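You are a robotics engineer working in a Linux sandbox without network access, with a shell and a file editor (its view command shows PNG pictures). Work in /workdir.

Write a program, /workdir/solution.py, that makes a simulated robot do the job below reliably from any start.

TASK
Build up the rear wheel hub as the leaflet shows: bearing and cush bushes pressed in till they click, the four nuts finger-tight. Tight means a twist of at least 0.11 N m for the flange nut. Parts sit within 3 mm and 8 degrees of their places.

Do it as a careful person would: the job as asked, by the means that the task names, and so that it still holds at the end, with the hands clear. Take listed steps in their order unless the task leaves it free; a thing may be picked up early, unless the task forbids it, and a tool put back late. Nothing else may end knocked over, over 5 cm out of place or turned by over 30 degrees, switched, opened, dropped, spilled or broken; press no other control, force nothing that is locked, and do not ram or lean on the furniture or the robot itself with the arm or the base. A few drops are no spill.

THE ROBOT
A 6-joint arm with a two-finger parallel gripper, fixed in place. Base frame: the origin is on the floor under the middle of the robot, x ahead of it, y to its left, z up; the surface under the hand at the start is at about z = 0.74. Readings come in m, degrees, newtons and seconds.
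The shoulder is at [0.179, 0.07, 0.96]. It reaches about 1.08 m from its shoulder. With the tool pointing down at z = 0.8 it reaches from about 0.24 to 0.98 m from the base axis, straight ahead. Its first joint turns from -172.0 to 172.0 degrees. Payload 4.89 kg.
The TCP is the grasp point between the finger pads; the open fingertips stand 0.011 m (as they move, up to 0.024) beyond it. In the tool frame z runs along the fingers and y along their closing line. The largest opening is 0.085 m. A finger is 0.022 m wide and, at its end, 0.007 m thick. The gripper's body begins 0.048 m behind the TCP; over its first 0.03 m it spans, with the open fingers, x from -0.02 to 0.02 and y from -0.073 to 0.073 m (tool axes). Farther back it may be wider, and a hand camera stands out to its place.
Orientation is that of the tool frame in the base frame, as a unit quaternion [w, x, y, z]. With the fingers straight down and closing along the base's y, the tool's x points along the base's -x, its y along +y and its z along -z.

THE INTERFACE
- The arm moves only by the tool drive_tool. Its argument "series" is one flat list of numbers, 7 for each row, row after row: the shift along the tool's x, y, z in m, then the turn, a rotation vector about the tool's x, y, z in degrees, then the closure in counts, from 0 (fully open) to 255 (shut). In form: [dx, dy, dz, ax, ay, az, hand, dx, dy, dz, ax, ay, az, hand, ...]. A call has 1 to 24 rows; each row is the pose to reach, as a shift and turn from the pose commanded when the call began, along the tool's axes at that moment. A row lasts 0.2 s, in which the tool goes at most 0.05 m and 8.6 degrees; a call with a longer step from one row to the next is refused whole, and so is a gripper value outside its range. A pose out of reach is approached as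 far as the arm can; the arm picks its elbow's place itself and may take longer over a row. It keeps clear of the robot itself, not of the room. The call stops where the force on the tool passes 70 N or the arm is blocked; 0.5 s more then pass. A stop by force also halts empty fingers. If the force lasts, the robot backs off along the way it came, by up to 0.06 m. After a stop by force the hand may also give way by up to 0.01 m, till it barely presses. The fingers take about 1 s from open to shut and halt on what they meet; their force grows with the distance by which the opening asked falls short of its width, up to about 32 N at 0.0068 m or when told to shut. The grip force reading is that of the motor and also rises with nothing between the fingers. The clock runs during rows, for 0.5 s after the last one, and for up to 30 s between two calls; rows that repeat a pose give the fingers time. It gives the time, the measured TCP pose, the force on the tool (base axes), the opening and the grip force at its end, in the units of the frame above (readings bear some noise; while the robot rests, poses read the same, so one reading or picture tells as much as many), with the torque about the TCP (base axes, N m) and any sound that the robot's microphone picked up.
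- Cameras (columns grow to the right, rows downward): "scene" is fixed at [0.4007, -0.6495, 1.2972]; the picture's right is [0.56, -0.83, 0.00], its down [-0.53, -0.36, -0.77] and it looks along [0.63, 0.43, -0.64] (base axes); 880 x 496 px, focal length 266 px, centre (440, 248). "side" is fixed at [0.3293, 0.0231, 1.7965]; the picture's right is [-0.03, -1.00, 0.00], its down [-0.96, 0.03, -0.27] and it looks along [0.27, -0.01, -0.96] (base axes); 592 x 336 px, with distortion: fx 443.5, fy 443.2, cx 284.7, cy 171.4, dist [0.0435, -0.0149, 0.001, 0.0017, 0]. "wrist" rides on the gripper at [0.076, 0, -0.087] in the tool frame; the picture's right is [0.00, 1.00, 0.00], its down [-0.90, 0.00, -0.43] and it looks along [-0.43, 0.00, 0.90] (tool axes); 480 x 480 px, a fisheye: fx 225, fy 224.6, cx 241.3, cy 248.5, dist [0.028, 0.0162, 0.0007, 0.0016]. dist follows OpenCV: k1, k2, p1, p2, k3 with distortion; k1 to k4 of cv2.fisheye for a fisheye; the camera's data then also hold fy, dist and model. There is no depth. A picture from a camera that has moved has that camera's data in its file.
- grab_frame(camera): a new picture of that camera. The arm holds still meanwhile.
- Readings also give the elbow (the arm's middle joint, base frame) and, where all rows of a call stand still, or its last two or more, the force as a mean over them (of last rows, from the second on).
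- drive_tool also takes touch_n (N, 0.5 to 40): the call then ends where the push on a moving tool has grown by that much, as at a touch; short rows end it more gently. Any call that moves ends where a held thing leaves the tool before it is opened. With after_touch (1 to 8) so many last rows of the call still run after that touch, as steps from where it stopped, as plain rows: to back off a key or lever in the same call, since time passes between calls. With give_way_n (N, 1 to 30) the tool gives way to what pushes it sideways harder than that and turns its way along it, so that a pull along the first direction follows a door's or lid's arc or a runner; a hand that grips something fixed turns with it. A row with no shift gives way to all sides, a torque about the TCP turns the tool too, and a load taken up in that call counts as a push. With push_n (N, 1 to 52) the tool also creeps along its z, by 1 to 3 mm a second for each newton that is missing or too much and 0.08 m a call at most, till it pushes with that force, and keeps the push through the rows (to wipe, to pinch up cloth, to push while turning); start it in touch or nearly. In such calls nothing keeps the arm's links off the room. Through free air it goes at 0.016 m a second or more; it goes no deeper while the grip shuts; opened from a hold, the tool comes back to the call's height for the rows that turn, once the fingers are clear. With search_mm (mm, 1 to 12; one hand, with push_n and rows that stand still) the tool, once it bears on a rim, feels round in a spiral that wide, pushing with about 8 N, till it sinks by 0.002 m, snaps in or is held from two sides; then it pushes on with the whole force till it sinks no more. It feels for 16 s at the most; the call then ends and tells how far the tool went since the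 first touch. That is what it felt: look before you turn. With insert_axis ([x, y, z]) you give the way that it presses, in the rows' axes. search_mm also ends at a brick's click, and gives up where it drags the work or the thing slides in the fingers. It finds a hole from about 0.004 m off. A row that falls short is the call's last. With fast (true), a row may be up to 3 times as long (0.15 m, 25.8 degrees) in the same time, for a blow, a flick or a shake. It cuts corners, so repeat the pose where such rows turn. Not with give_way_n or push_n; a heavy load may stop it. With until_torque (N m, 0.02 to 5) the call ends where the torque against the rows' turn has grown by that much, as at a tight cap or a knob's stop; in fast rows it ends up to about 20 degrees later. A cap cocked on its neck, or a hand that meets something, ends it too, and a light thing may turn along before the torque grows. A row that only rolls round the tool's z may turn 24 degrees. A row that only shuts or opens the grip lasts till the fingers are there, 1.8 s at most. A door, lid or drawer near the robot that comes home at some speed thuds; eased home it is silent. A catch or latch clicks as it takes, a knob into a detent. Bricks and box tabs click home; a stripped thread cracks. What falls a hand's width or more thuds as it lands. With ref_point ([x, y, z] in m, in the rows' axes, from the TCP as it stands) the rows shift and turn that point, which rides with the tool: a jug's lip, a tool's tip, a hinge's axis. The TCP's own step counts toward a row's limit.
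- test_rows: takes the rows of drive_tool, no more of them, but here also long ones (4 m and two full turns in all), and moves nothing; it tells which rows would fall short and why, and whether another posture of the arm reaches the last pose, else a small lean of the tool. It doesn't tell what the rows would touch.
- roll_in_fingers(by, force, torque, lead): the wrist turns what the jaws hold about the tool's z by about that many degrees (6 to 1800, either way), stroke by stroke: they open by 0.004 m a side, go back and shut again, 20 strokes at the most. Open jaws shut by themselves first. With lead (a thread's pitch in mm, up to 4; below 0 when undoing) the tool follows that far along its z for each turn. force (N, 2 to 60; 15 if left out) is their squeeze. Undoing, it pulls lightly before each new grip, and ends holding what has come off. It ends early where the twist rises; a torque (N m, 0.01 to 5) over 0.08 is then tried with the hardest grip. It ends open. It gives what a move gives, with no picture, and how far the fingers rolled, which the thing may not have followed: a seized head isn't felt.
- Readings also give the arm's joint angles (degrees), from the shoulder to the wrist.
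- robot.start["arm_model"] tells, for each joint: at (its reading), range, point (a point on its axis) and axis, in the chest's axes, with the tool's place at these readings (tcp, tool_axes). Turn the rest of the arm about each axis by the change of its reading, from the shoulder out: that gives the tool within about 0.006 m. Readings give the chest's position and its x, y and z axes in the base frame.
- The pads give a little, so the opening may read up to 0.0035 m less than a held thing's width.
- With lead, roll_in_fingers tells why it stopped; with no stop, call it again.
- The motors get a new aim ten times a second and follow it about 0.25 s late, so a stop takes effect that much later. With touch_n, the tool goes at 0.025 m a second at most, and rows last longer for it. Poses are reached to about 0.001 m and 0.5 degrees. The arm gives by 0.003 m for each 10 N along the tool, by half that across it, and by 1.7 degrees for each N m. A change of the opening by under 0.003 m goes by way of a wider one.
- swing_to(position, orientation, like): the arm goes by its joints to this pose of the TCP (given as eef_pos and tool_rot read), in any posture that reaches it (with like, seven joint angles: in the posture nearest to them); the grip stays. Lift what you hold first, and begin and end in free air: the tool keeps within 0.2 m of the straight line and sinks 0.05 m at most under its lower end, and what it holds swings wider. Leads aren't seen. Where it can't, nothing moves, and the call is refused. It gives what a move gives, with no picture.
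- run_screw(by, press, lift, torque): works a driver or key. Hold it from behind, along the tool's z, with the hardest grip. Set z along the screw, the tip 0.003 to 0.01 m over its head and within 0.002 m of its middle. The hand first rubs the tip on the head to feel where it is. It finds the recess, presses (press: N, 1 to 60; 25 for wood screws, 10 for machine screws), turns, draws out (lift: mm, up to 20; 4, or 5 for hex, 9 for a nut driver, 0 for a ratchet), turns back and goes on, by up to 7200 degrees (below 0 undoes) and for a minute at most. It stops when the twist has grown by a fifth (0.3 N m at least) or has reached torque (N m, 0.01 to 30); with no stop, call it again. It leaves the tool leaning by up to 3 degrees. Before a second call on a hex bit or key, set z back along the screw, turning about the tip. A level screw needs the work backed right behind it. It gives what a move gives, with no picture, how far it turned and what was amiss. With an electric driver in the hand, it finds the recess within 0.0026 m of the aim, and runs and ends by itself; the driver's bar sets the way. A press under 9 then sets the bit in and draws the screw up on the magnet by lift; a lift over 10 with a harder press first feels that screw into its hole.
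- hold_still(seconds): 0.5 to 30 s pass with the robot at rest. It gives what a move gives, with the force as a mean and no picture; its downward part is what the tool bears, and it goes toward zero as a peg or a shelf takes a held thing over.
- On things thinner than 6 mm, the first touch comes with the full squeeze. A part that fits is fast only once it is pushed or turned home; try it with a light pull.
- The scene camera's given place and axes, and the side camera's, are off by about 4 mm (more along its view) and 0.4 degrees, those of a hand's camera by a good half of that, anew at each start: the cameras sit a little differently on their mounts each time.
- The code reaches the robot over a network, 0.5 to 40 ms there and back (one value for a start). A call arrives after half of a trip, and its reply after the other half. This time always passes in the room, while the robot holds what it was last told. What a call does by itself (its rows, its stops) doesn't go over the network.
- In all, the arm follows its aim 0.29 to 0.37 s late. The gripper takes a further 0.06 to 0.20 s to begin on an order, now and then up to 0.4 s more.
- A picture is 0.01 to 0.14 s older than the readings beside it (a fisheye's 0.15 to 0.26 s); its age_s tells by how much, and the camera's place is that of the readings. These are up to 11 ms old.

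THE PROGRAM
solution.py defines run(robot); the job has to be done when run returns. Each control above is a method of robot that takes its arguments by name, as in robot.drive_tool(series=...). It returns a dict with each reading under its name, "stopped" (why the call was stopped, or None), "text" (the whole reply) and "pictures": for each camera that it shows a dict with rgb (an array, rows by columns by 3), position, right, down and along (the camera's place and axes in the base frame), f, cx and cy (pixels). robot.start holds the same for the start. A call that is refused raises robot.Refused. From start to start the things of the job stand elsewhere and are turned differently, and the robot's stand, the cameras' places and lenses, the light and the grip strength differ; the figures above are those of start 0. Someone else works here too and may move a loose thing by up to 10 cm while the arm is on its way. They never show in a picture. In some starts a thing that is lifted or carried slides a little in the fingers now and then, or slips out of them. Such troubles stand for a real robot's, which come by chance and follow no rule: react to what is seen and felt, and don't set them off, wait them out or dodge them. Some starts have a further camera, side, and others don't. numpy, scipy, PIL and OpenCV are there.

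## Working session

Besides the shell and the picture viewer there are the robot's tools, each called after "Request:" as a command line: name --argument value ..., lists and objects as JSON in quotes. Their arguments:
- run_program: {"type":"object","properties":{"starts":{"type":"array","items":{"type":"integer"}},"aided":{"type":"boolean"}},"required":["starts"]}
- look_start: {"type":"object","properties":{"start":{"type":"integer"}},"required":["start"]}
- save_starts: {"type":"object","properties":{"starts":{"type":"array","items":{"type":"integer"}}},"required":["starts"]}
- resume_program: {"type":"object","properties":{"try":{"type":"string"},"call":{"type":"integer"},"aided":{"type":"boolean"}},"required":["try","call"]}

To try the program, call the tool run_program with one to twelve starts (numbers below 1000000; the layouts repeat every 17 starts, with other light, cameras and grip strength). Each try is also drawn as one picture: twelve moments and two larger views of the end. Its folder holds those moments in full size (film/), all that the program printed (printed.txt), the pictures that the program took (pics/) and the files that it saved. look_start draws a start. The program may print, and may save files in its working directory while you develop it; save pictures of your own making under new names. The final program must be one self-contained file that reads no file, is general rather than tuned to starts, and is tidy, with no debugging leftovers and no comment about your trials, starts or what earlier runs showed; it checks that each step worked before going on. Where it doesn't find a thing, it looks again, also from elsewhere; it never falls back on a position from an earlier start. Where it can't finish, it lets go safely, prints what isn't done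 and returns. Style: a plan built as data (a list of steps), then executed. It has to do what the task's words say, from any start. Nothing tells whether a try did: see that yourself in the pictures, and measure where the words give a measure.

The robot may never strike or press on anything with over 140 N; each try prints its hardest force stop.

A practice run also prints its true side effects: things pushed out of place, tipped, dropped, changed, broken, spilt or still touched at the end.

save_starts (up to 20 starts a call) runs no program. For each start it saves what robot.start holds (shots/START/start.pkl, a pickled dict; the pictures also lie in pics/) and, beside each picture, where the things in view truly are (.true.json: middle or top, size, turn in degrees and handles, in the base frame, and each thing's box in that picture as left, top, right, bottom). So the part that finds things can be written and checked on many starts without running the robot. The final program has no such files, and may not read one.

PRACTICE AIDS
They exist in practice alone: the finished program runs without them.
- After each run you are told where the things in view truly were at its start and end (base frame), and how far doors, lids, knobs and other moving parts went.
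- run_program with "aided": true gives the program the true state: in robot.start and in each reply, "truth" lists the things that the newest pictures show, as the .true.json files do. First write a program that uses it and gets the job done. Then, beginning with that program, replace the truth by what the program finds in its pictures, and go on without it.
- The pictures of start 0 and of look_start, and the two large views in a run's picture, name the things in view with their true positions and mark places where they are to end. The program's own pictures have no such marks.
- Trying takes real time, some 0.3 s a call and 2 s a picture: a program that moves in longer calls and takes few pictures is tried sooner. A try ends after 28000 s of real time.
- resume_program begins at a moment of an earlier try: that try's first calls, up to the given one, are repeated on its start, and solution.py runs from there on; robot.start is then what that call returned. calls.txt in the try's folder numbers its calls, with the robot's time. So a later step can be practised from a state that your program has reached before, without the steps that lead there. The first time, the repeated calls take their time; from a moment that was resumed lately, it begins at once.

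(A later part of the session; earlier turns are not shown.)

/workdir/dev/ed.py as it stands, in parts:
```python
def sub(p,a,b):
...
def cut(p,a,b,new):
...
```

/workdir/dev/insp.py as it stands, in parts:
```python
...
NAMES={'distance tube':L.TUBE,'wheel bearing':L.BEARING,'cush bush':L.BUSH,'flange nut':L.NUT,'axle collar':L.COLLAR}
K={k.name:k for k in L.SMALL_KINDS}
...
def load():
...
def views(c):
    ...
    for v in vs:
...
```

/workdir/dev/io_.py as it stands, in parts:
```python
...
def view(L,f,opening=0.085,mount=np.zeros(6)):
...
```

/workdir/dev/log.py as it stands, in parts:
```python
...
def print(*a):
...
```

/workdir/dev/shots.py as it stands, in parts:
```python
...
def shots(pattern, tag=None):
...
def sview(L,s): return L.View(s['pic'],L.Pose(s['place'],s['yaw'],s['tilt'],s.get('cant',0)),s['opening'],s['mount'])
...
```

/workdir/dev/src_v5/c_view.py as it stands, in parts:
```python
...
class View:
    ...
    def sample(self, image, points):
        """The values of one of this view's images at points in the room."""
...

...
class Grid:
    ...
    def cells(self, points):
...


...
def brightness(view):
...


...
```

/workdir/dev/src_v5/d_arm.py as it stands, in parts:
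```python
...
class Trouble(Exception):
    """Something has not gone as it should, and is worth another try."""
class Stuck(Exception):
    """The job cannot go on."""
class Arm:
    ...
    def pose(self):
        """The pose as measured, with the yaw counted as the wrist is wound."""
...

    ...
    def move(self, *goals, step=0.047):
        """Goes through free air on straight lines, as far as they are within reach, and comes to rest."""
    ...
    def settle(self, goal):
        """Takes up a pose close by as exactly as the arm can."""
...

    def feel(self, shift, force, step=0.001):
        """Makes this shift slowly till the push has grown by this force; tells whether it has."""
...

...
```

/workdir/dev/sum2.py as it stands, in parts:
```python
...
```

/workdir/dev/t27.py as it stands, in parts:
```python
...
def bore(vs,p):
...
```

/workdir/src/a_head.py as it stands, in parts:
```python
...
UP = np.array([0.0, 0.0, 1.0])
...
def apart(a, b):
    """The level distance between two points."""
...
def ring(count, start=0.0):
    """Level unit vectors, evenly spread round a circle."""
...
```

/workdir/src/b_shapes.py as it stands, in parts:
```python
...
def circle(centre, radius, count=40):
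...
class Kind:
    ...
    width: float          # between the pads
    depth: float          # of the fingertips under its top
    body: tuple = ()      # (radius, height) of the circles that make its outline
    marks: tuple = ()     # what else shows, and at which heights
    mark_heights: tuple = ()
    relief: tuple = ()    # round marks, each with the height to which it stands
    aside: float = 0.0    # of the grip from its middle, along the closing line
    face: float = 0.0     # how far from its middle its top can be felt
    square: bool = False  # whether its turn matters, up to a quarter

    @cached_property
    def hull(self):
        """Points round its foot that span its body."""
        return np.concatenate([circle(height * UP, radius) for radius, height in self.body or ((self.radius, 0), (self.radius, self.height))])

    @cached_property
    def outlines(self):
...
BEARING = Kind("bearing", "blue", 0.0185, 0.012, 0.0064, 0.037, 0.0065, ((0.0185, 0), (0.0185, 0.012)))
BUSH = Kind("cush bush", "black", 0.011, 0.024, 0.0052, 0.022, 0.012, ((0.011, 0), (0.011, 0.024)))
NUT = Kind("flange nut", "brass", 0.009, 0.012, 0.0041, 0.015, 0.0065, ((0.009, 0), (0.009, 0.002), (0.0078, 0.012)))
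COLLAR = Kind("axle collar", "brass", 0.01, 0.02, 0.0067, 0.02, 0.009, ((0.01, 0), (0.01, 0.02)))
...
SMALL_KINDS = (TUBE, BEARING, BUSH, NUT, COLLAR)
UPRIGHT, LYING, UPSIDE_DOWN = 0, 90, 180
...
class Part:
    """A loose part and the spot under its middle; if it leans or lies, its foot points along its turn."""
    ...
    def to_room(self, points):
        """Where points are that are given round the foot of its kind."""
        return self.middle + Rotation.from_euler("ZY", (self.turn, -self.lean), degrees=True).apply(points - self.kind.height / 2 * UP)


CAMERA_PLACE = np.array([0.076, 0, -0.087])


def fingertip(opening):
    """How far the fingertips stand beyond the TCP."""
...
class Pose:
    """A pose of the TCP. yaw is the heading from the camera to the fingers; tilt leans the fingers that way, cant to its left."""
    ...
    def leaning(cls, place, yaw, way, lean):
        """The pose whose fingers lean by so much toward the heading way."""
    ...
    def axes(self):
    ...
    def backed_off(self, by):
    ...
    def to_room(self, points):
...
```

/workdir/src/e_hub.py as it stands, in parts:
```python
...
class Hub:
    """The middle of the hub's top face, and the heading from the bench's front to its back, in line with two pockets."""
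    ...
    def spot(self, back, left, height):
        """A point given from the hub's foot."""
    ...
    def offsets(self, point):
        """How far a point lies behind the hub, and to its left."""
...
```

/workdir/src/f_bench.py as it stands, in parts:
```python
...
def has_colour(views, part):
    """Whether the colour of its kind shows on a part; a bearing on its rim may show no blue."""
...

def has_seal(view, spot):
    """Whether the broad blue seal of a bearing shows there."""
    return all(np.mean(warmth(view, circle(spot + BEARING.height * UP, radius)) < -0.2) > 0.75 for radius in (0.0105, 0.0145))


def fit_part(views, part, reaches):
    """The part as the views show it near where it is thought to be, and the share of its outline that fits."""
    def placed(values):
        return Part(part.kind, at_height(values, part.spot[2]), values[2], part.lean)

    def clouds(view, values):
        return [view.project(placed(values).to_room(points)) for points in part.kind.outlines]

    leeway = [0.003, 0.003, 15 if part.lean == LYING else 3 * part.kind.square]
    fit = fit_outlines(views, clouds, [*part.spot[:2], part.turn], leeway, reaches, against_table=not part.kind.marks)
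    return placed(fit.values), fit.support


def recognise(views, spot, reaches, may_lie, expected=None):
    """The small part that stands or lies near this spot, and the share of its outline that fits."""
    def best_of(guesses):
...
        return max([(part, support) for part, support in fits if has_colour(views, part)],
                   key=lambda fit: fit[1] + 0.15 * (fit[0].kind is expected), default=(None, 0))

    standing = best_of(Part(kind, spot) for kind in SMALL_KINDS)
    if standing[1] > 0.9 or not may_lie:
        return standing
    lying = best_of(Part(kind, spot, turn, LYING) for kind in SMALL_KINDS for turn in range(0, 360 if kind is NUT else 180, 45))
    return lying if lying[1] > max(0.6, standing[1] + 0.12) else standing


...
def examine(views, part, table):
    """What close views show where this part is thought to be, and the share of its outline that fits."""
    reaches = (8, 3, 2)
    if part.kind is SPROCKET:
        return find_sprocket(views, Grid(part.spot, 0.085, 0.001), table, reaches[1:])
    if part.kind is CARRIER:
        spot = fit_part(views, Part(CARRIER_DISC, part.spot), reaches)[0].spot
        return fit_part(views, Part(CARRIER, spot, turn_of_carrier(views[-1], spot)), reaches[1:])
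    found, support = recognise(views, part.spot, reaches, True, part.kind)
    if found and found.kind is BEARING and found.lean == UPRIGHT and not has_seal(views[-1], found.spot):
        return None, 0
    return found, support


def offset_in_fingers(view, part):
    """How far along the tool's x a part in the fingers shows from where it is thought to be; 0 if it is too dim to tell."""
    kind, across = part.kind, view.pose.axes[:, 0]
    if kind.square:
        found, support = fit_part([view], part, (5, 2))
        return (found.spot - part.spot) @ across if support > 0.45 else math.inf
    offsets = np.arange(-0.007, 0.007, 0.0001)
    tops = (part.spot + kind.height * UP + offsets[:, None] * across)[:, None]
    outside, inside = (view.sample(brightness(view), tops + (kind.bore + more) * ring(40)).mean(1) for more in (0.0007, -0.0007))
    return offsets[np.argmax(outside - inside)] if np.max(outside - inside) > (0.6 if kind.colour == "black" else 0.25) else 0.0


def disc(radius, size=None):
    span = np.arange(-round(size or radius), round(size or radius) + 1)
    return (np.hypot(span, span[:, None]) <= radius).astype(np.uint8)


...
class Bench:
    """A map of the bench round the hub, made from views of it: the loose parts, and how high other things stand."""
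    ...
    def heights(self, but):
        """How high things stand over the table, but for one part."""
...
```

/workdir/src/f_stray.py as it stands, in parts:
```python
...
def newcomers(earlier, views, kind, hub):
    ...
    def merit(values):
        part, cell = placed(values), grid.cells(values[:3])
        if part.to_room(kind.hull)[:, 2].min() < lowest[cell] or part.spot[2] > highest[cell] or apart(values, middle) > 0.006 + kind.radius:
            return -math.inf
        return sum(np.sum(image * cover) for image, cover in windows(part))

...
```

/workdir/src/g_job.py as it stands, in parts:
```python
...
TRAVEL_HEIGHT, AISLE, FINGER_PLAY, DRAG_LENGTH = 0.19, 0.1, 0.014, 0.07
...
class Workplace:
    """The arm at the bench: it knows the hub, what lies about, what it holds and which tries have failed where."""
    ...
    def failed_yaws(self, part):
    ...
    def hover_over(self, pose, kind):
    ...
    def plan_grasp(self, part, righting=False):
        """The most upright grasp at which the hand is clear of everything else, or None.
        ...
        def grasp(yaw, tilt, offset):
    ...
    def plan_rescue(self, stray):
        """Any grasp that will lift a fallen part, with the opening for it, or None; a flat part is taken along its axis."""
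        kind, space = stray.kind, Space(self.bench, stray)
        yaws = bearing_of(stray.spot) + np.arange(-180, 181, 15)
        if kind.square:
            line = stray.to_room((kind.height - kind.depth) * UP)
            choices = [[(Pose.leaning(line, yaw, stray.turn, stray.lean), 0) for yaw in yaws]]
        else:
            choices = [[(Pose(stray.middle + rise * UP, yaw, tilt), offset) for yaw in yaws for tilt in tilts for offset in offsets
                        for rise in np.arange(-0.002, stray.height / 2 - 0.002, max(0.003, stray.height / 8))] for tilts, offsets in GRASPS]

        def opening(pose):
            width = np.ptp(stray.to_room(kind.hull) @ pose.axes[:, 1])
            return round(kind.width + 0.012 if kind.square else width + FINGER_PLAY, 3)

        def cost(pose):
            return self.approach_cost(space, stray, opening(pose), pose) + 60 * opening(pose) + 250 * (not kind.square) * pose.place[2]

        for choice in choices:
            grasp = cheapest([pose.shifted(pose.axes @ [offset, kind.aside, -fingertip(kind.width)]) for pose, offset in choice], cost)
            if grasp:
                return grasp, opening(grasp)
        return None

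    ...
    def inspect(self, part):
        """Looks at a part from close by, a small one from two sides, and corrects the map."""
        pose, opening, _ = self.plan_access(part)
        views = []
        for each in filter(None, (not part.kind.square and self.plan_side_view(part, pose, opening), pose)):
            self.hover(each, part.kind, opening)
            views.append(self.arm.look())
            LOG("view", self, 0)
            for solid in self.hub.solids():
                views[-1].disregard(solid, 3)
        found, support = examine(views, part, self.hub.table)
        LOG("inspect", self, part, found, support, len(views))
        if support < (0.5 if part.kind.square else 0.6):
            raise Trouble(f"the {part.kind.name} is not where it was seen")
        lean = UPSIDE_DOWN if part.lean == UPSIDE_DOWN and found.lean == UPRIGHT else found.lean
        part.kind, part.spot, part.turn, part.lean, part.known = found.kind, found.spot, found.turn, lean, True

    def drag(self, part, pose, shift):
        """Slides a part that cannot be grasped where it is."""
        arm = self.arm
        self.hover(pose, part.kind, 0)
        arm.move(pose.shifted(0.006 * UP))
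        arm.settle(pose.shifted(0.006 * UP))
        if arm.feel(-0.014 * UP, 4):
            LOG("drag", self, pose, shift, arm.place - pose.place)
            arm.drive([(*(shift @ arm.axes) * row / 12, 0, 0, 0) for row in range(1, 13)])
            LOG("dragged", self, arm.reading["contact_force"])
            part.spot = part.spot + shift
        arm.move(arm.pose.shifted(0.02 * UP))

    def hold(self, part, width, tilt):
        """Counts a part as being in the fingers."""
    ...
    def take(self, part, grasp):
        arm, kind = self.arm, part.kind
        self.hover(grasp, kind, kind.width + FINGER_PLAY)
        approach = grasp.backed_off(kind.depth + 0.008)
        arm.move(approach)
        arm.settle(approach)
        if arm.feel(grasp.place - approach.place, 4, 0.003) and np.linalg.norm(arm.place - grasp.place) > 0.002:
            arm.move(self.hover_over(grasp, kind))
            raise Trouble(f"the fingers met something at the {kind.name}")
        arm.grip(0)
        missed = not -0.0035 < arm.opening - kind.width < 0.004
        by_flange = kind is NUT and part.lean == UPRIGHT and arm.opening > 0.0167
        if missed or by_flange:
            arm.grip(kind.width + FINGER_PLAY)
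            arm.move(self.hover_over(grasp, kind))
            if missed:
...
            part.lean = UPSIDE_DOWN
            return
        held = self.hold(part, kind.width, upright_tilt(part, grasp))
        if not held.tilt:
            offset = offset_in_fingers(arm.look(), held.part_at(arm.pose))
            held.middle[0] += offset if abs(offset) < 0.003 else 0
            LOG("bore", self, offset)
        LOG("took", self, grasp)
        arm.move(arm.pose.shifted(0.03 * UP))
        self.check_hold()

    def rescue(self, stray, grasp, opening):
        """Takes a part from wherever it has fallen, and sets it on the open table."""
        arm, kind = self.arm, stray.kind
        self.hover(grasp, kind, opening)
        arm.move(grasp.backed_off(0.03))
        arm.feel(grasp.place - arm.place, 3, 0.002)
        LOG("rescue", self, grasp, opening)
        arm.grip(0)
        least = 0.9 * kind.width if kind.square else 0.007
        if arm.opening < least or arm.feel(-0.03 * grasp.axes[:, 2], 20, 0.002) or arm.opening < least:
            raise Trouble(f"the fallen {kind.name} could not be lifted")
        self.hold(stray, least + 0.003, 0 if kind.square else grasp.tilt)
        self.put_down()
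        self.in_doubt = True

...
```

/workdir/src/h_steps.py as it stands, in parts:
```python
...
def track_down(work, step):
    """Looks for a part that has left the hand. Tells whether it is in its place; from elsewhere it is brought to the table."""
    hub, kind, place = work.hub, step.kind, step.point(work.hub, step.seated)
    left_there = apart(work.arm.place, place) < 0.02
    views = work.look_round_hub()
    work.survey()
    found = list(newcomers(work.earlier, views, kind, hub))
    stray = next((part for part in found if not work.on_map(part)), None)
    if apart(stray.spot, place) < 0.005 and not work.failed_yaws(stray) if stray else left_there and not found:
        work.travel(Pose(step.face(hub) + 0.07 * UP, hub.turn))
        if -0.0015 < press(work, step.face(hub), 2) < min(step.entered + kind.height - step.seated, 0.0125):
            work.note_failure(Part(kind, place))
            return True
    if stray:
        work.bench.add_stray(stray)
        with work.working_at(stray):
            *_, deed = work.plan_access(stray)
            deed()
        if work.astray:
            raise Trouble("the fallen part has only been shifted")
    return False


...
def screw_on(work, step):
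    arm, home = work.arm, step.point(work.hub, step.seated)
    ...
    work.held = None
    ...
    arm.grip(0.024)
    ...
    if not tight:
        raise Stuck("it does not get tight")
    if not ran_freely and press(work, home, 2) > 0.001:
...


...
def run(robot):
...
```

```bash
cd /workdir/dev; python3 - <<'EOF'
import pickle,numpy as np
D=pickle.load(open('/tmp/d.pkl','rb')); offs=np.arange(-0.007,0.007,0.0001)
for d in D:
    c=np.sort(d[3],1)[:,:24].mean(1); e=offs[c.argmax()]
    if abs(e-d[2])>0.0014 and c.max()>0.25: print(d[0],d[1],'true %.1f est %.1f score %.2f'%(d[2]*1000,e*1000,c.max()))
EOF
cd ..; python3 dev/sum2.py 047 25 28 24 27 20 18 | grep -vE "stop: stopped in row|DROP|fingers$|left the tool" | grep -vE "newcomer.* (9|1?[0-9])\.[0-9] lean" | cut -c1-150
```

```text
flange nut 047_start19 true 0.5 est -0.9 score 0.41
bearing 047_start23 true -1.9 est -0.4 score 0.33
flange nut 047_start24 true 1.5 est -0.4 score 0.81
flange nut 047_start24 true 0.6 est -1.0 score 1.04
flange nut 047_start25 true -4.1 est -5.7 score 0.99
flange nut 047_start28 true 0.6 est -1.4 score 1.17
== 18 layout 1 |  2010 #1017 end clicks 5 [('llar', [0.488, -0.517, 0.852], 180), ('ring', [0.488, -0.516, 0.822], 180), ('bush', [0.514, -0.542, 0.81
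   27 newcomer bearing [-5.3, -4.0] 89.6 lean 12 support 2.48 | true wheel bearing [-3.8, 1.7, -2.4] 45
   29 272 #142 rescue [-32.0.0.] opening 0.051 short [1.9, 0.0, -0.8]
   133 newcomer sprocket carrier [60.9, -208.5] 22.2 lean 5 support 1.02 | true sprocket carrier [0.2, 0.4, 1.3] 0
   163 newcomer flange nut [29.9, 30.4] 115.3 lean 77 support 0.91 | true flange nut [-0.6, 0.1, -2.6] 0
   299 1836 #939 rescue [-212.0.0.] opening 0.042 short [0.3, -0.7, -1.9]
   300 PRINT axle collar: the fallen axle collar could not be lifted
== 20 layout 3 |  1928 #976 end clicks 5 [('bush', [0.549, -0.455, 0.818], 180), ('bush', [0.497, -0.455, 0.818], 180)]
   39 newcomer cush bush [-2.9, 34.2] 94.9 lean 37 support 2.31 | true cush bush [-2.8, 1.4, -2.2] 74
   40 newcomer cush bush [13.9, 35.7] 83.8 lean 52 support 0.6 | true cush bush [10.2, -9.3, -13.4] 74
   43 346 #187 rescue [-25.0.0.] opening 0.041 short [-0.6, 1.3, 0.2]
   57 PRINT cush bush 3: the cush bush is not where it was seen
   73 655 #315 rescue [-152.0.0.] opening 0.039 short [1.0, 0.2, -0.0]
   96 PRINT cush bush 3: it does not go in
   135 newcomer sprocket carrier [133.4, -255.2] 20.2 lean 3 support 1.83
   155 PRINT sprocket carrier: it does not go in
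== 24 layout 7 |  1920 #945 end clicks 5 [('cket', [0.453, -0.552, 0.841], 180)]
   100 753 #392 rescue [84.7.5.] opening 0.065 short [0.6, -0.6, 0.0]
   155 newcomer flange nut [62.6, 332.0] 23.1 lean 47 support 0.47 | true flange nut [-16.3, -3.4, 15.1] 97
   230 newcomer flange nut [34.8, 11.4] 108.4 lean 59 support 1.28 | true flange nut [0.4, 0.5, -1.6] 0
   232 1615 #801 rescue [55.0.0.] opening 0.033 short [0.5, 0.1, -0.1]
   233 PRINT flange nut 4: the fallen flange nut could not be lifted
   237 newcomer flange nut [40.7, 11.1] 107.6 lean 57 support 1.34 | true flange nut [0.4, -0.9, -2.4] 0
   239 1688 #831 rescue [-124.0.0.] opening 0.033 short [0.0, -0.7, 0.5]
== 25 layout 8 |  3385 #1537 end clicks 5 [('bush', [0.549, -0.525, 0.818], 180)]
   102 newcomer flange nut [9.5, 35.7] 111.5 lean 58 support 1.48 | true flange nut [-0.0, 0.7, -0.3] 97
   104 720 #391 rescue [-89.0.0.] opening 0.033 short [2.7, -0.2, 1.0]
   105 PRINT flange nut 1: the fallen flange nut could not be lifted
   109 newcomer flange nut [10.6, 39.8] 112.3 lean 87 support 1.37 | true flange nut [-0.4, 0.9, 0.4] 103
   111 796 #420 rescue [-44.0.0.] opening 0.029 short [1.9, -2.6, 1.9]
   112 PRINT flange nut 1: the fallen flange nut could not be lifted
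   116 newcomer flange nut [-3.1, 50.4] 105.8 lean 79 support 0.89 | true flange nut [0.4, 0.0, 1.9] 180
   118 868 #450 rescue [17.0.0.] opening 0.032 short [1.6, -1.1, -2.4]
   120 PRINT flange nut 1: the fallen flange nut could not be lifted
   125 newcomer flange nut [-3.9, 51.7] 106.3 lean 83 support 1.7 | true flange nut [-1.2, -0.5, 2.5] 170
   127 944 #479 rescue [-58.0.0.] opening 0.029 short [0.0, -0.6, 0.1]
   128 PRINT flange nut 1: the fallen flange nut could not be lifted
   132 newcomer flange nut [-3.8, 52.1] 106.5 lean 85 support 1.67 | true flange nut [-0.8, -0.3, 2.7] 169
   134 1022 #509 rescue [107.0.0.] opening 0.028 short [-0.1, -0.2, -2.4]
   137 PRINT flange nut 1: the fallen flange nut could not be lifted
   141 newcomer flange nut [-1.6, 46.5] 103.9 lean 64 support 1.18 | true flange nut [-1.3, 1.2, 0.1] 180
   143 1104 #540 rescue [-148.0.0.] opening 0.035 short [0.3, 1.8, -0.6]
   146 1178 #564 inspect 2 flange nut -> flange nut 0.87 -131 0 0 at [ 0.3845 -0.4173] turn 85.84 90 | true flange nut [-0.5, -0.3] 128.0 180
   149 PRINT flange nut 1: the fingers missed the flange nut
   187 PRINT flange nut 2: the fingers missed the flange nut
   241 1808 #853 inspect 2 flange nut -> flange nut 0.86 -37 0 0 at [ 0.7418 -0.4669] turn 99.71 90 | true flange nut [-0.2, 0.1] 27.0 180
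   253 1900 #890 inspect 2 flange nut -> flange nut 0.89 -40 0 0 at [ 0.8452 -0.4468] turn 8.5 90 | true flange nut [-0.8, -0.8] 40.0 180
   254 PRINT flange nut 3: the fingers missed the flange nut
   260 1991 #927 inspect 2 flange nut -> flange nut 0.92 -171 0 0 at [ 0.8455 -0.4473] turn 46.12 90 | true flange nut [-0.5, -0.3] 39.0 180
   312 2330 #1080 inspect 2 flange nut -> flange nut 0.73 72 -11 -19 at [ 0.8442 -0.272 ] turn 0.0 0 | true flange nut [1.2, 1.0] -146.0 100
   313 2343 #1083 drag Pose(place=array([ 0.8438, -0.2798,0.7784]), yaw=72.14325704864035, tilt=-7.630740212430054, cant=-12.952539642222364) [-0.0676
   315 2357 #1089 inspect 2 flange nut -> distance tube 0.0 71 0 0 at [ 0.7766 -0.2901] turn 0.0 0 | true flange nut [-57.4, -16.1] -150.0 94
   316 PRINT flange nut 4: the flange nut is not where it was seen
   320 2411 #1110 inspect 2 flange nut -> flange nut 0.75 -138 0 0 at [ 0.8341 -0.2748] turn 0.0 0 | true flange nut [0.1, -0.8] -150.0 94
   330 newcomer flange nut [30.7, -15.5] 111.9 lean 53 support 0.95 | true flange nut [-0.4, 0.5, 0.1] 103
   332 2510 #1151 rescue [-138.0.0.] opening 0.034 short [0.3, -1.6, 2.9]
   333 PRINT flange nut 4: the fallen flange nut could not be lifted
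   337 newcomer flange nut [31.3, -16.1] 112.2 lean 53 support 0.96 | true flange nut [-0.4, 0.7, 0.4] 103
   339 2589 #1181 rescue [27.0.0.] opening 0.034 short [0.4, 0.0, 0.8]
   340 PRINT flange nut 4: the fallen flange nut could not be lifted
   344 newcomer flange nut [30.4, -17.3] 111.7 lean 65 support 0.98 | true flange nut [0.1, 1.5, -0.1] 103
   346 2666 #1211 rescue [-78.0.0.] opening 0.033 short [0.4, 1.3, -0.0]
   351 2737 #1235 inspect 2 flange nut -> flange nut 0.79 -135 0 0 at [ 0.3796 -0.413 ] turn 0.0 0 | true flange nut [-0.4, -1.0] 44.0 103
   352 2757 #1245 inspect 2 flange nut -> flange nut 0.77 -131 0 0 at [ 0.3788 -0.4128] turn 0.0 0 | true flange nut [-0.2, -0.8] 46.0 103
   354 2789 #1259 inspect 2 flange nut -> flange nut 0.85 -107 0 0 at [ 0.3854 -0.4166] turn 101.27 90 | true flange nut [-0.6, -0.6] 37.0 180
   357 PRINT flange nut 4: the fingers missed the flange nut
   361 2891 #1302 inspect 2 flange nut -> flange nut 0.85 10 0 0 at [ 0.3921 -0.4253] turn 57.44 90 | true flange nut [0.1, -0.3] -113.0 180
== 27 layout 10 |  1895 #963 end clicks 5 [('bush', [0.479, -0.648, 0.818], 180)]
   30 newcomer cush bush [39.5, 3.1] 96.4 lean 44 support 2.27 | true cush bush [1.1, -0.2, 0.4] 59
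   33 292 #158 rescue [-38.0.0.] opening 0.037 short [0.9, 0.3, 0.6]
   38 392 #197 inspect 2 cush bush -> cush bush 0.0449 -101 0 0 at [ 0.3118 -0.4826] turn 0.0 0 | true cush bush [65.8, 33.4] 121.0 180
   39 PRINT cush bush 1: the cush bush is not where it was seen
   110 newcomer sprocket carrier [79.1, -268.6] 20.0 lean 1 support 1.1 | true sprocket carrier [-0.0, -0.3, -0.9] 0
   174 newcomer flange nut [15.2, 11.0] 118.2 lean 84 support 1.46 | true flange nut [1.5, -0.4, 1.3] 90
   176 1155 #600 rescue [22.0.0.] opening 0.032 short [0.4, -1.0, 2.9]
   180 PRINT flange nut 2: the fallen flange nut could not be lifted
   184 newcomer flange nut [49.8, 0.6] 104.1 lean 53 support 1.7 | true flange nut [-1.3, -0.3, 0.2] 0
   186 1226 #630 rescue [-68.0.0.] opening 0.033 short [0.4, -0.9, -0.6]
== 28 layout 11 |  2482 #1140 end clicks 5 [('bush', [0.667, 0.285, 0.818], 180)]
   12 164 #90 drag Pose(place=array([1.0853, 0.2277, 0.7761]), yaw=132.44919490901387, tilt=-9.51936608438316, cant=-43.16525704933587) [-0.035-0.0606
   26 newcomer bearing [-1.5, -0.7] 86.0 lean 32 support 1.92 | true wheel bearing [-0.7, -1.3, 2.9] 0
   27 newcomer bearing [110.7, -240.3] 20.7 lean 77 support 0.57 | true sprocket carrier [2.2, 4.8, -0.3] 0
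   99 newcomer sprocket carrier [25.1, -338.0] 35.6 lean 7 support 1.19 | true sprocket carrier [-16.2, 4.2, 14.6] 0
   206 newcomer flange nut [-59.6, 36.2] 111.2 lean 75 support 1.04 | true flange nut [-0.9, -0.3, 1.1] 180
   208 1509 #732 rescue [-140.0.0.] opening 0.032 short [0.2, 1.0, 0.3]
   211 1589 #757 inspect 2 flange nut -> flange nut 0.77 -43 0 0 at [0.5577 0.1723] turn 172.36 90 | true flange nut [-0.3, -0.7] 130.0 180
   222 1680 #794 inspect 2 flange nut -> flange nut 0.86 -5 0 0 at [0.5150.1612] turn 223.35 90 | true flange nut [-0.0, 0.2] -172.0 180
   225 PRINT flange nut 3: the fingers missed the flange nut
   229 1805 #840 inspect 2 flange nut -> flange nut 0.83 -166 0 0 at [0.5698 0.1683] turn 50.71 90 | true flange nut [-0.2, -0.7] -17.0 180
   231 1844 #856 inspect 2 flange nut -> flange nut 0.53 45 0 0 at [0.5552 0.1734] turn 0.0 0 | true flange nut [-0.8, -0.6] -98.0 101
   232 PRINT flange nut 3: the flange nut is not where it was seen
   237 PRINT flange nut 3: the fingers missed the flange nut
```

```bash
cd /workdir; cat > /tmp/e4.py <<'EOF'
import sys; sys.path[:0]=['dev','.']
from ed import *
sub('b_shapes.py','''    square: bool = False''','''    droop: float = 0.0    # by how much its top hangs down when it lies
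    square: bool = False''')
sub('b_shapes.py','((0.009, 0), (0.009, 0.002), (0.0078, 0.012)))','((0.009, 0), (0.009, 0.0015), (0.0071, 0.012)), droop=9)')
cut('b_shapes.py','        return self.middle + Rotation.from_euler("ZY"','\n\nCAMERA_PLACE','''        droop, height = self.kind.droop * (self.lean == LYING), self.kind.height
        attitude = Rotation.from_euler("ZY", (self.turn, -self.lean - droop), degrees=True)
        return self.middle - math.radians(droop) * height * UP + attitude.apply(points - height / 2 * UP)
''')
cut('f_bench.py','def has_seal(','def fit_part(','''def top_shows(views, part):
    """Whether close views bear out that a part stands: a bearing shows its broad blue seal, brass a dark bore."""
    def round_top(view, values, radius):
        return values(view, circle(part.spot + part.height * UP, radius))

    def light(view, points):
        return view.sample(brightness(view), points)

    kind = part.kind
    if kind is BEARING:
        return all(np.mean(round_top(views[-1], warmth, radius) < -0.2) > 0.75 for radius in (0.0105, 0.0145))
    return kind.colour != "brass" or max(
        np.median(round_top(view, light, kind.bore + 0.0012) - round_top(view, light, kind.bore - 0.0012)) for view in views) > 0.12


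''')
cut('f_bench.py','def recognise(','    lying = best_of','''def recognise(views, spot, reaches, may_lie, close_to=None):
    """The small part that stands or lies near this spot, and the share of its outline that fits.

    In close views, close_to is the kind that is expected.
    """
    def credible(part):
        return has_colour(views, part) and (not close_to or part.lean == LYING or top_shows(views, part))

    def best_of(guesses):
        fits = [fit_part(views, guess, reaches) for guess in guesses if has_colour(views, guess)]
        return max([(part, support) for part, support in fits if credible(part)],
                   key=lambda fit: fit[1] + 0.12 * (fit[0].kind is close_to), default=(None, 0))

    standing = best_of([Part(kind, spot) for kind in SMALL_KINDS] + [Part(NUT, spot, lean=UPSIDE_DOWN)] * may_lie)
    if standing[1] > 0.9 or not may_lie:
        return standing
''')
cut('f_bench.py','    found, support = recognise(views, part.spot, reaches, True','\n\ndef offset_in','''    return recognise(views, part.spot, reaches, True, part.kind)
''')
cut('f_bench.py','    outside, inside = (view.sample(brightness(view), tops','\n\ndef disc(','''    outside, inside = (view.sample(brightness(view), tops + (kind.bore + more) * ring(40)) for more in (0.0007, -0.0007))
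    contrast = np.sort(outside - inside)[:, :24].mean(1)
    return offsets[contrast.argmax()] if contrast.max() > 0.34 else 0.0
''')
sub('f_stray.py','''        if part.to_room(kind.hull)[:, 2].min() < lowest[cell] or part.spot[2] > highest[cell] or apart(values, middle) > 0.006 + kind.radius:
''','''        sunk = values[2] - min(kind.radius, kind.height / 2) < lowest[cell] or part.to_room(kind.hull)[:, 2].min() < hub.table - 0.003
        if sunk or part.spot[2] > highest[cell] or apart(values, middle) > 0.006 + kind.radius:
''')
cut('g_job.py','        lean = UPSIDE_DOWN if part.lean','\n    def drag','''        part.kind, part.spot, part.turn, part.lean, part.known = found.kind, found.spot, found.turn, found.lean, True
''')
cut('g_job.py','        missed = not -0.0035','        held = self.hold(part','''        by_flange = kind is NUT and part.lean == UPRIGHT and arm.opening > 0.0167
        if by_flange or not -0.0035 < arm.opening - kind.width < 0.004:
            raise Trouble(f"the fingers missed the {kind.name}")
''')
sub('g_job.py','''            arm.move(self.hover_over(grasp, kind))
            raise Trouble(f"the fingers met''','''            raise Trouble(f"the fingers met''')
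cut('g_job.py','            line = stray.to_room((kind.height - kind.depth) * UP)\n','        else:\n            choices = [[(Pose(stray.middle','''            choices = [[(Pose.leaning(stray.to_room((kind.height - depth) * UP), yaw, stray.turn, stray.lean), 0) for yaw in yaws]
                       for depth in (kind.depth, 0.003, -0.002)]
''')
sub('g_job.py','''            width = np.ptp(stray.to_room(kind.hull) @ pose.axes[:, 1])
            return round(kind.width + 0.012 if kind.square else width + FINGER_PLAY, 3)''','''            width = max(2 * kind.radius, np.ptp(stray.to_room(kind.hull) @ pose.axes[:, 1]))
            return round(kind.width + 0.012 if kind.square else width + 0.006 + 0.3 * kind.radius, 3)''')
sub('g_job.py','''        arm.move(grasp.backed_off(0.03))
        arm.feel(grasp.place - arm.place, 3, 0.002)
''','''        arm.move(grasp.backed_off(0.025))
        arm.settle(grasp.backed_off(0.025))
        if arm.feel((0.031 + 0.004 * kind.square) * grasp.axes[:, 2], 3, 0.0015):
            arm.move(arm.pose.backed_off(fingertip(kind.width) - fingertip(opening) + 0.0005))
''')
sub('h_steps.py','''    if apart(stray.spot, place) < 0.005 and not work.failed_yaws(stray) if stray else left_there and not found:''','''    if apart(stray.spot, place) < 0.005 and len(work.failed_yaws(stray)) % 3 == 0 if stray else left_there and not found:''')
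sub('h_steps.py','raise Stuck("it does not get tight")','raise Trouble("it does not get tight")')
EOF
python3 /tmp/e4.py; dev/build.sh; cd dev; cat > t31.py <<'EOF'
from insp import *
from multiprocessing import Pool
from collections import Counter
L.LOG=lambda *a:None
C=load()
def f(c):
    hub,vs=views(c); p,s=L.examine(vs,L.Part(K[c['kind']],c['foot']),hub.table); T=c['T']
    lean=round(T['tilt']/90)*90; k=NAMES[T['name']]
    if k is not L.NUT: lean%=180
    ok=p is not None and p.kind is k and p.lean==lean
    return k.name,lean,ok,s,p and (p.kind.name,p.lean),p and L.apart(p.spot,T['centre'])*1000,c['run'],c['clock']
if __name__=='__main__':
    with Pool(2) as P: R=P.map(f,C)
    for key in sorted({r[:2] for r in R}):
        S=[r for r in R if r[:2]==key and r[2]]; print(key,len(S),np.percentile([r[3] for r in S],(0,10,50)).round(2) if S else '',np.percentile([r[5] for r in S],(50,90,100)).round(1) if S else '')
    for r in R:
        if not r[2] or r[3]<0.62: print(r)
EOF
time python3 t31.py
cat > rep.py <<'EOF'
from insp import *
L.LOG=lambda *a:None
def surveys(run):
    S=[s for s in shots(run,'view') if s['height']==0.28]
    return [S[i:i+7] for i in range(0,len(S)-6,7)]
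def work_at(run,clock):
    SS=surveys(run); s0=SS[0][0]; hub=L.Hub(s0['top'],s0['turn'])
    class R: start=pickle.load(open('/workdir/shots/%d/start.pkl'%(int(run.split('start')[1])%17),'rb'))
    w=L.Workplace(R); w.hub=hub
    w.bench=L.Bench(hub,[sview(L,s) for s in SS[0]])
    last=[S for S in SS if S[-1]['clock']<=clock+1][-1]
    hub.columns=last[0]['columns']
    if last is not SS[0]: w.bench=L.Bench(hub,[sview(L,s) for s in last],w.bench)
    return w
def show(w,part=None,f='/workdir/v/a.png'):
    h=w.bench.heights(part); im=cv2.applyColorMap((np.sqrt(h.clip(0,0.3)/0.3)*255).astype(np.uint8),cv2.COLORMAP_VIRIDIS)
    for p in w.bench.parts:
        r,c=w.bench.grid.cells(p.spot); cv2.circle(im,(int(c),int(r)),2,(0,0,255),-1)
    cv2.imwrite(f,im[::-1,::-1][110:450])
EOF
python3 - <<'EOF'
from rep import *
w=work_at('047_start26',1682)
p=min(w.bench.parts,key=lambda p:L.apart(p.spot,(0.807,-0.065))); print(p.kind.name,p.lean,w.hub.offsets(p.spot)); print(w.plan_grasp(p)); show(w,p)
EOF
```

```text
1693 solution.py
('axle collar', 0) 42 [0.94 0.96 1.  ] [0.4 0.8 1.1]
('axle collar', 90) 5 [0.99 0.99 0.99] [0.6 0.9 0.9]
('bearing', 0) 17 [0.8  0.81 0.9 ] [0.6 1.2 1.4]
('bearing', 90) 1 [0.88 0.88 0.88] [0.2 0.2 0.2]
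('cush bush', 0) 70 [0.65 0.8  0.91] [0.6 1.  1.5]
('cush bush', 90) 11 [0.87 0.89 0.92] [0.8 1.  1.3]
('distance tube', 0) 20 [0.81 0.82 0.9 ] [0.5 0.8 0.9]
('distance tube', 90) 4 [0.89 0.91 0.95] [0.5 0.7 0.7]
('flange nut', 0) 75 [0.91 0.98 1.  ] [0.6 0.9 1.5]
('flange nut', 90) 34 [0.84 0.88 0.93] [0.6 0.9 1.1]
('flange nut', 180) 13 [0.97 0.99 1.  ] [0.4 0.8 0.9]
flange nut 180 (np.float64(0.14622277096640654), np.float64(0.00519703209328546))
None
real	2m2.681s
user	3m39.970s
sys	0m4.497s
```

View /workdir/v/a.png

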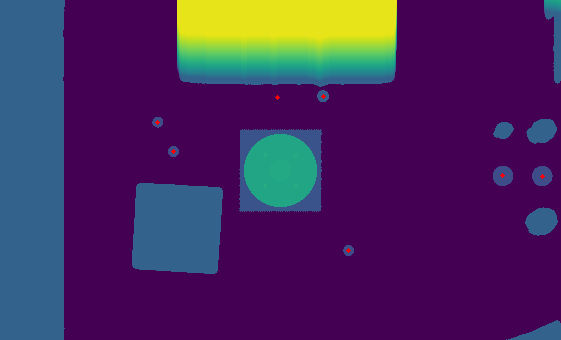

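```bash
cd /workdir; ls; wc -l src/* dev/*.py | tail -60; cat dev/build.sh
```

```text
dev
pics
runs
shots
show_start.py
solution.py
src
start0
v
    68 src/f_stray.py
   392 src/g_job.py
   262 src/h_steps.py
    93 dev/base.py
   133 dev/base2.py
    16 dev/collect.py
    15 dev/drops.py
    32 dev/ds.py
     6 dev/ed.py
    30 dev/insp.py
    39 dev/io_.py
    84 dev/log.py
    45 dev/m1.py
    43 dev/m2.py
    19 dev/rep.py
    18 dev/res.py
    11 dev/sheet.py
    24 dev/shots.py
     8 dev/sum.py
    12 dev/sum2.py
    35 dev/t1.py
    26 dev/t10.py
    24 dev/t11.py
    25 dev/t12.py
    23 dev/t13.py
    21 dev/t14.py
    11 dev/t15.py
    14 dev/t16.py
    14 dev/t17.py
    36 dev/t18.py
    25 dev/t19.py
    12 dev/t2.py
    27 dev/t20.py
    17 dev/t21.py
    12 dev/t22.py
    16 dev/t23.py
    26 dev/t24.py
    13 dev/t25.py
    17 dev/t26.py
    22 dev/t27.py
    11 dev/t28.py
     9 dev/t29.py
    18 dev/t3.py
    18 dev/t30.py
    17 dev/t31.py
    20 dev/t4.py
    16 dev/t5.py
    22 dev/t6.py
    22 dev/t7.py
    10 dev/t8.py
    15 dev/t9.py
    60 dev/vis0.py
    18 dev/x.py
    21 dev/x1.py
    14 dev/x2.py
    44 dev/x3.py
    34 dev/x4.py
    26 dev/x5.py
    13 dev/x_res.py
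  3061 total
#!/bin/bash
cd /workdir
if [ "$1" = final ]; then cat src/[a-z]_*.py | grep -v '^ *LOG(' > solution.py; else cat src/[a-z]_*.py dev/log.py $1 > solution.py; fi
python3 -c "import solution" && wc -l solution.py
```

```bash
cd /workdir; cat src/a_head* src/b_shapes*
```

```text
"""Builds up the rear wheel hub as its leaflet shows. Lengths are in m, angles in degrees."""
import math
from contextlib import contextmanager, suppress
from dataclasses import dataclass, replace
from functools import cached_property, lru_cache, partial
from typing import Callable

import cv2
import numpy as np
from scipy import ndimage
from scipy.optimize import least_squares
from scipy.spatial.transform import Rotation

UP = np.array([0.0, 0.0, 1.0])


def heading(degrees):
    """The level unit vector that points this way."""
    return np.array([math.cos(math.radians(degrees)), math.sin(math.radians(degrees)), 0.0])


def bearing_of(vector):
    return math.degrees(math.atan2(vector[1], vector[0]))


def wrap(angle, period=360.0):
    return (angle + period / 2) % period - period / 2


def at_height(point, z):
    return np.array([point[0], point[1], z])


def apart(a, b):
    """The level distance between two points."""
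    return math.hypot(a[0] - b[0], a[1] - b[1])


def ring(count, start=0.0):
    """Level unit vectors, evenly spread round a circle."""
    turn = np.radians(start) + np.arange(count) * 2 * np.pi / count
    return np.stack([np.cos(turn), np.sin(turn), 0 * turn], -1)


# ---------------------------------------------------------------- the parts and the hand


HUB_HEIGHT, PLATE_HALF, PLATE_HEIGHT, NOMINAL_TABLE = 0.088, 0.08, 0.02, 0.74
SPROCKET_RESTS = (0.014, 0.0)  # on its board, or on the bare table
POCKET_RING, STUD_RING, THREAD_PITCH = 0.037, 0.043, 0.00125

# Round marks as (radius of their ring, own radius, turn of the ring); a ring has four marks, or one in the middle.
HUB_HOLES = ((0.0, 0.01865, 0), (POCKET_RING, 0.01115, 0))
SPROCKET_HOLES = ((0.0, 0.0223, 0), (0.049, 0.0112, 0), (STUD_RING, 0.0044, 45))


def circle(centre, radius, count=40):
    return centre + radius * ring(count)


def mark_centres(marks, turn):
    """(centre, radius) of each mark of a pattern."""
    return [(spread * way, radius) for spread, radius, start in marks for way in ring(4 if spread else 1, turn + start)]


@dataclass(frozen=True)
class Kind:
    """A kind of part, as it stands on its foot."""
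    name: str
    colour: str
    radius: float
    height: float
    bore: float           # the radius at which the hole in its top shows
    width: float          # between the pads
    depth: float          # of the fingertips under its top
    body: tuple = ()      # (radius, height) of the circles that make its outline
    marks: tuple = ()     # what else shows, and at which heights
    mark_heights: tuple = ()
    relief: tuple = ()    # round marks, each with the height to which it stands
    aside: float = 0.0    # of the grip from its middle, along the closing line
    face: float = 0.0     # how far from its middle its top can be felt
    droop: float = 0.0    # by how much its top hangs down when it lies
    square: bool = False  # whether its turn matters, up to a quarter

    @cached_property
    def hull(self):
        """Points round its foot that span its body."""
        return np.concatenate([circle(height * UP, radius) for radius, height in self.body or ((self.radius, 0), (self.radius, self.height))])

    @cached_property
    def outlines(self):
        """Convex clouds of points round its foot whose outlines show in a picture."""
        return [self.hull] * bool(self.body) + [np.concatenate([circle(centre + height * UP, radius, 24) for height in self.mark_heights])
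                       for centre, radius in mark_centres(self.marks, 0)]

    def columns(self, foot, turn):
        """(middle of its top, radius) of each round column that it fills, standing there."""
        return [(foot + centre + height * UP, radius) for *mark, height in self.relief or [(0, self.radius, 0, self.height)]
                for centre, radius in mark_centres([mark], turn)]


TUBE = Kind("distance tube", "black", 0.009, 0.045, 0.0065, 0.018, 0.014, ((0.009, 0), (0.009, 0.045)))
BEARING = Kind("bearing", "blue", 0.0185, 0.012, 0.0064, 0.037, 0.0065, ((0.0185, 0), (0.0185, 0.012)))
BUSH = Kind("cush bush", "black", 0.011, 0.024, 0.0052, 0.022, 0.012, ((0.011, 0), (0.011, 0.024)))
NUT = Kind("flange nut", "brass", 0.009, 0.012, 0.0041, 0.015, 0.0065, ((0.009, 0), (0.009, 0.0015), (0.0071, 0.012)), droop=9)
COLLAR = Kind("axle collar", "brass", 0.01, 0.02, 0.0067, 0.02, 0.009, ((0.01, 0), (0.01, 0.02)))
CARRIER = Kind("sprocket carrier", "black", 0.054, 0.0375, 0.0118, 0.044, 0.0095, ((0.054, 0.018), (0.054, 0.026)),
               ((STUD_RING, 0.004, 45),), (0.026, 0.0415),
               ((0, 0.054, 0, 0.026), (0, 0.022, 0, 0.0375), (STUD_RING, 0.004, 45, 0.0415)), square=True)
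CARRIER_DISC = replace(CARRIER, marks=())
SPROCKET = Kind("sprocket", "bright", 0.073, 0.006, 0.0223, 0.0528, 0.007, (), SPROCKET_HOLES, (0.006,),
                aside=0.0467, face=0.033, square=True)
SMALL_KINDS = (TUBE, BEARING, BUSH, NUT, COLLAR)
UPRIGHT, LYING, UPSIDE_DOWN = 0, 90, 180


@dataclass(eq=False)
class Part:
    """A loose part and the spot under its middle; if it leans or lies, its foot points along its turn."""
    kind: Kind
    spot: np.ndarray
    turn: float = 0.0
    lean: float = UPRIGHT
    known: bool = False   # whether it has been seen from close by

    @property
    def height(self):
        return np.abs(heading(self.lean)) @ [self.kind.height, 2 * self.kind.radius, 0]

    @property
    def spread(self):
        return math.hypot(self.kind.radius, self.kind.height / 2 * bool(self.lean % 180))

    @property
    def middle(self):
        return self.spot + self.height / 2 * UP

    def to_room(self, points):
        """Where points are that are given round the foot of its kind."""
        droop, height = self.kind.droop * (self.lean == LYING), self.kind.height
        attitude = Rotation.from_euler("ZY", (self.turn, -self.lean - droop), degrees=True)
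        return self.middle - math.radians(droop) * height * UP + attitude.apply(points - height / 2 * UP)


CAMERA_PLACE = np.array([0.076, 0, -0.087])


def fingertip(opening):
    """How far the fingertips stand beyond the TCP."""
    return math.sqrt(0.057 ** 2 - (opening / 2 - 0.006) ** 2) - 0.03275


def hand_pieces(opening):
    """The hand as convex clouds of points in the tool frame: the fingers first, then the rest."""
    def piece(near, far):
        """From one rectangle (x from, x to, y from, y to, z) to another."""
        slices = np.linspace(near, far, 2 + int(abs(far[4] - near[4]) / 0.01))
        return np.array([(x, y, z) for x0, x1, y0, y1, z in slices
                         for x in np.linspace(x0, x1, 5) for y in np.linspace(y0, y1, 2 + int((y1 - y0) / 0.008))])

    tip, pad, elbow = fingertip(opening), opening / 2, 0.064 + 0.1 * opening
    finger = [piece((-0.011, 0.011, pad, pad + 0.0075, tip), (-0.012, 0.012, pad, pad + 0.013, tip - 0.036)),
              piece((-0.015, 0.015, pad, pad + 0.029, tip - 0.036), (-0.02, 0.02, 0.01, elbow, -0.058))]
    return finger + [points * [1, -1, 1] for points in finger] + [
        piece((-0.02, 0.02, -0.03, 0.03, -0.048), (-0.02, 0.02, -elbow, elbow, -0.058)),
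        piece((-0.02, 0.02, -elbow, elbow, -0.058), (-0.02, 0.02, -elbow, elbow, -0.088)),
        piece((-0.059, -0.02, -0.02, 0.02, -0.076), (-0.059, -0.02, -0.02, 0.02, -0.115)),
        piece((0.062, 0.092, -0.017, 0.017, -0.076), (0.04, 0.1, -0.017, 0.017, -0.1)),
        np.concatenate([circle(z * UP, 0.04, 24) for z in np.linspace(-0.088, -0.19, 6)]),
        np.concatenate([circle(z * UP, 0.06, 24) for z in np.linspace(-0.2, -0.3, 5)])]


@lru_cache
def hand_cloud(opening):
    return np.concatenate(hand_pieces(opening))


@dataclass
class Pose:
    """A pose of the TCP. yaw is the heading from the camera to the fingers; tilt leans the fingers that way, cant to its left."""
    place: np.ndarray
    yaw: float
    tilt: float = 0.0
    cant: float = 0.0

    @classmethod
    def leaning(cls, place, yaw, way, lean):
        """The pose whose fingers lean by so much toward the heading way."""
        ahead, left, down = math.sin(math.radians(lean)) * heading(way - yaw) + math.cos(math.radians(lean)) * UP
        return cls(place, yaw, math.degrees(math.atan2(ahead, down)), math.degrees(math.asin(left)))

    @property
    def angles(self):
        return np.array([self.yaw, self.tilt, self.cant])

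    @cached_property
    def axes(self):
        return Rotation.from_euler("ZYX", self.angles * [1, -1, 1], degrees=True).as_matrix() * [-1, 1, -1]

    def shifted(self, by):
        return replace(self, place=self.place + by)

    def backed_off(self, by):
        return self.shifted(-by * self.axes[:, 2])

    def to_room(self, points):
        return self.place + points @ self.axes.T

    def way_to(self, goal, step, turn):
        """Poses on the straight way to the goal, at most this step and turn apart."""
        shift, swing = goal.place - self.place, goal.angles - self.angles
        arc = math.hypot(swing[1], abs(swing[0]) + abs(swing[2]))
        count = max(1, math.ceil(np.linalg.norm(shift) / step), math.ceil(arc / turn))
        return [Pose(self.place + shift * part, *(self.angles + swing * part)) for part in np.arange(1, count + 1) / count]
```

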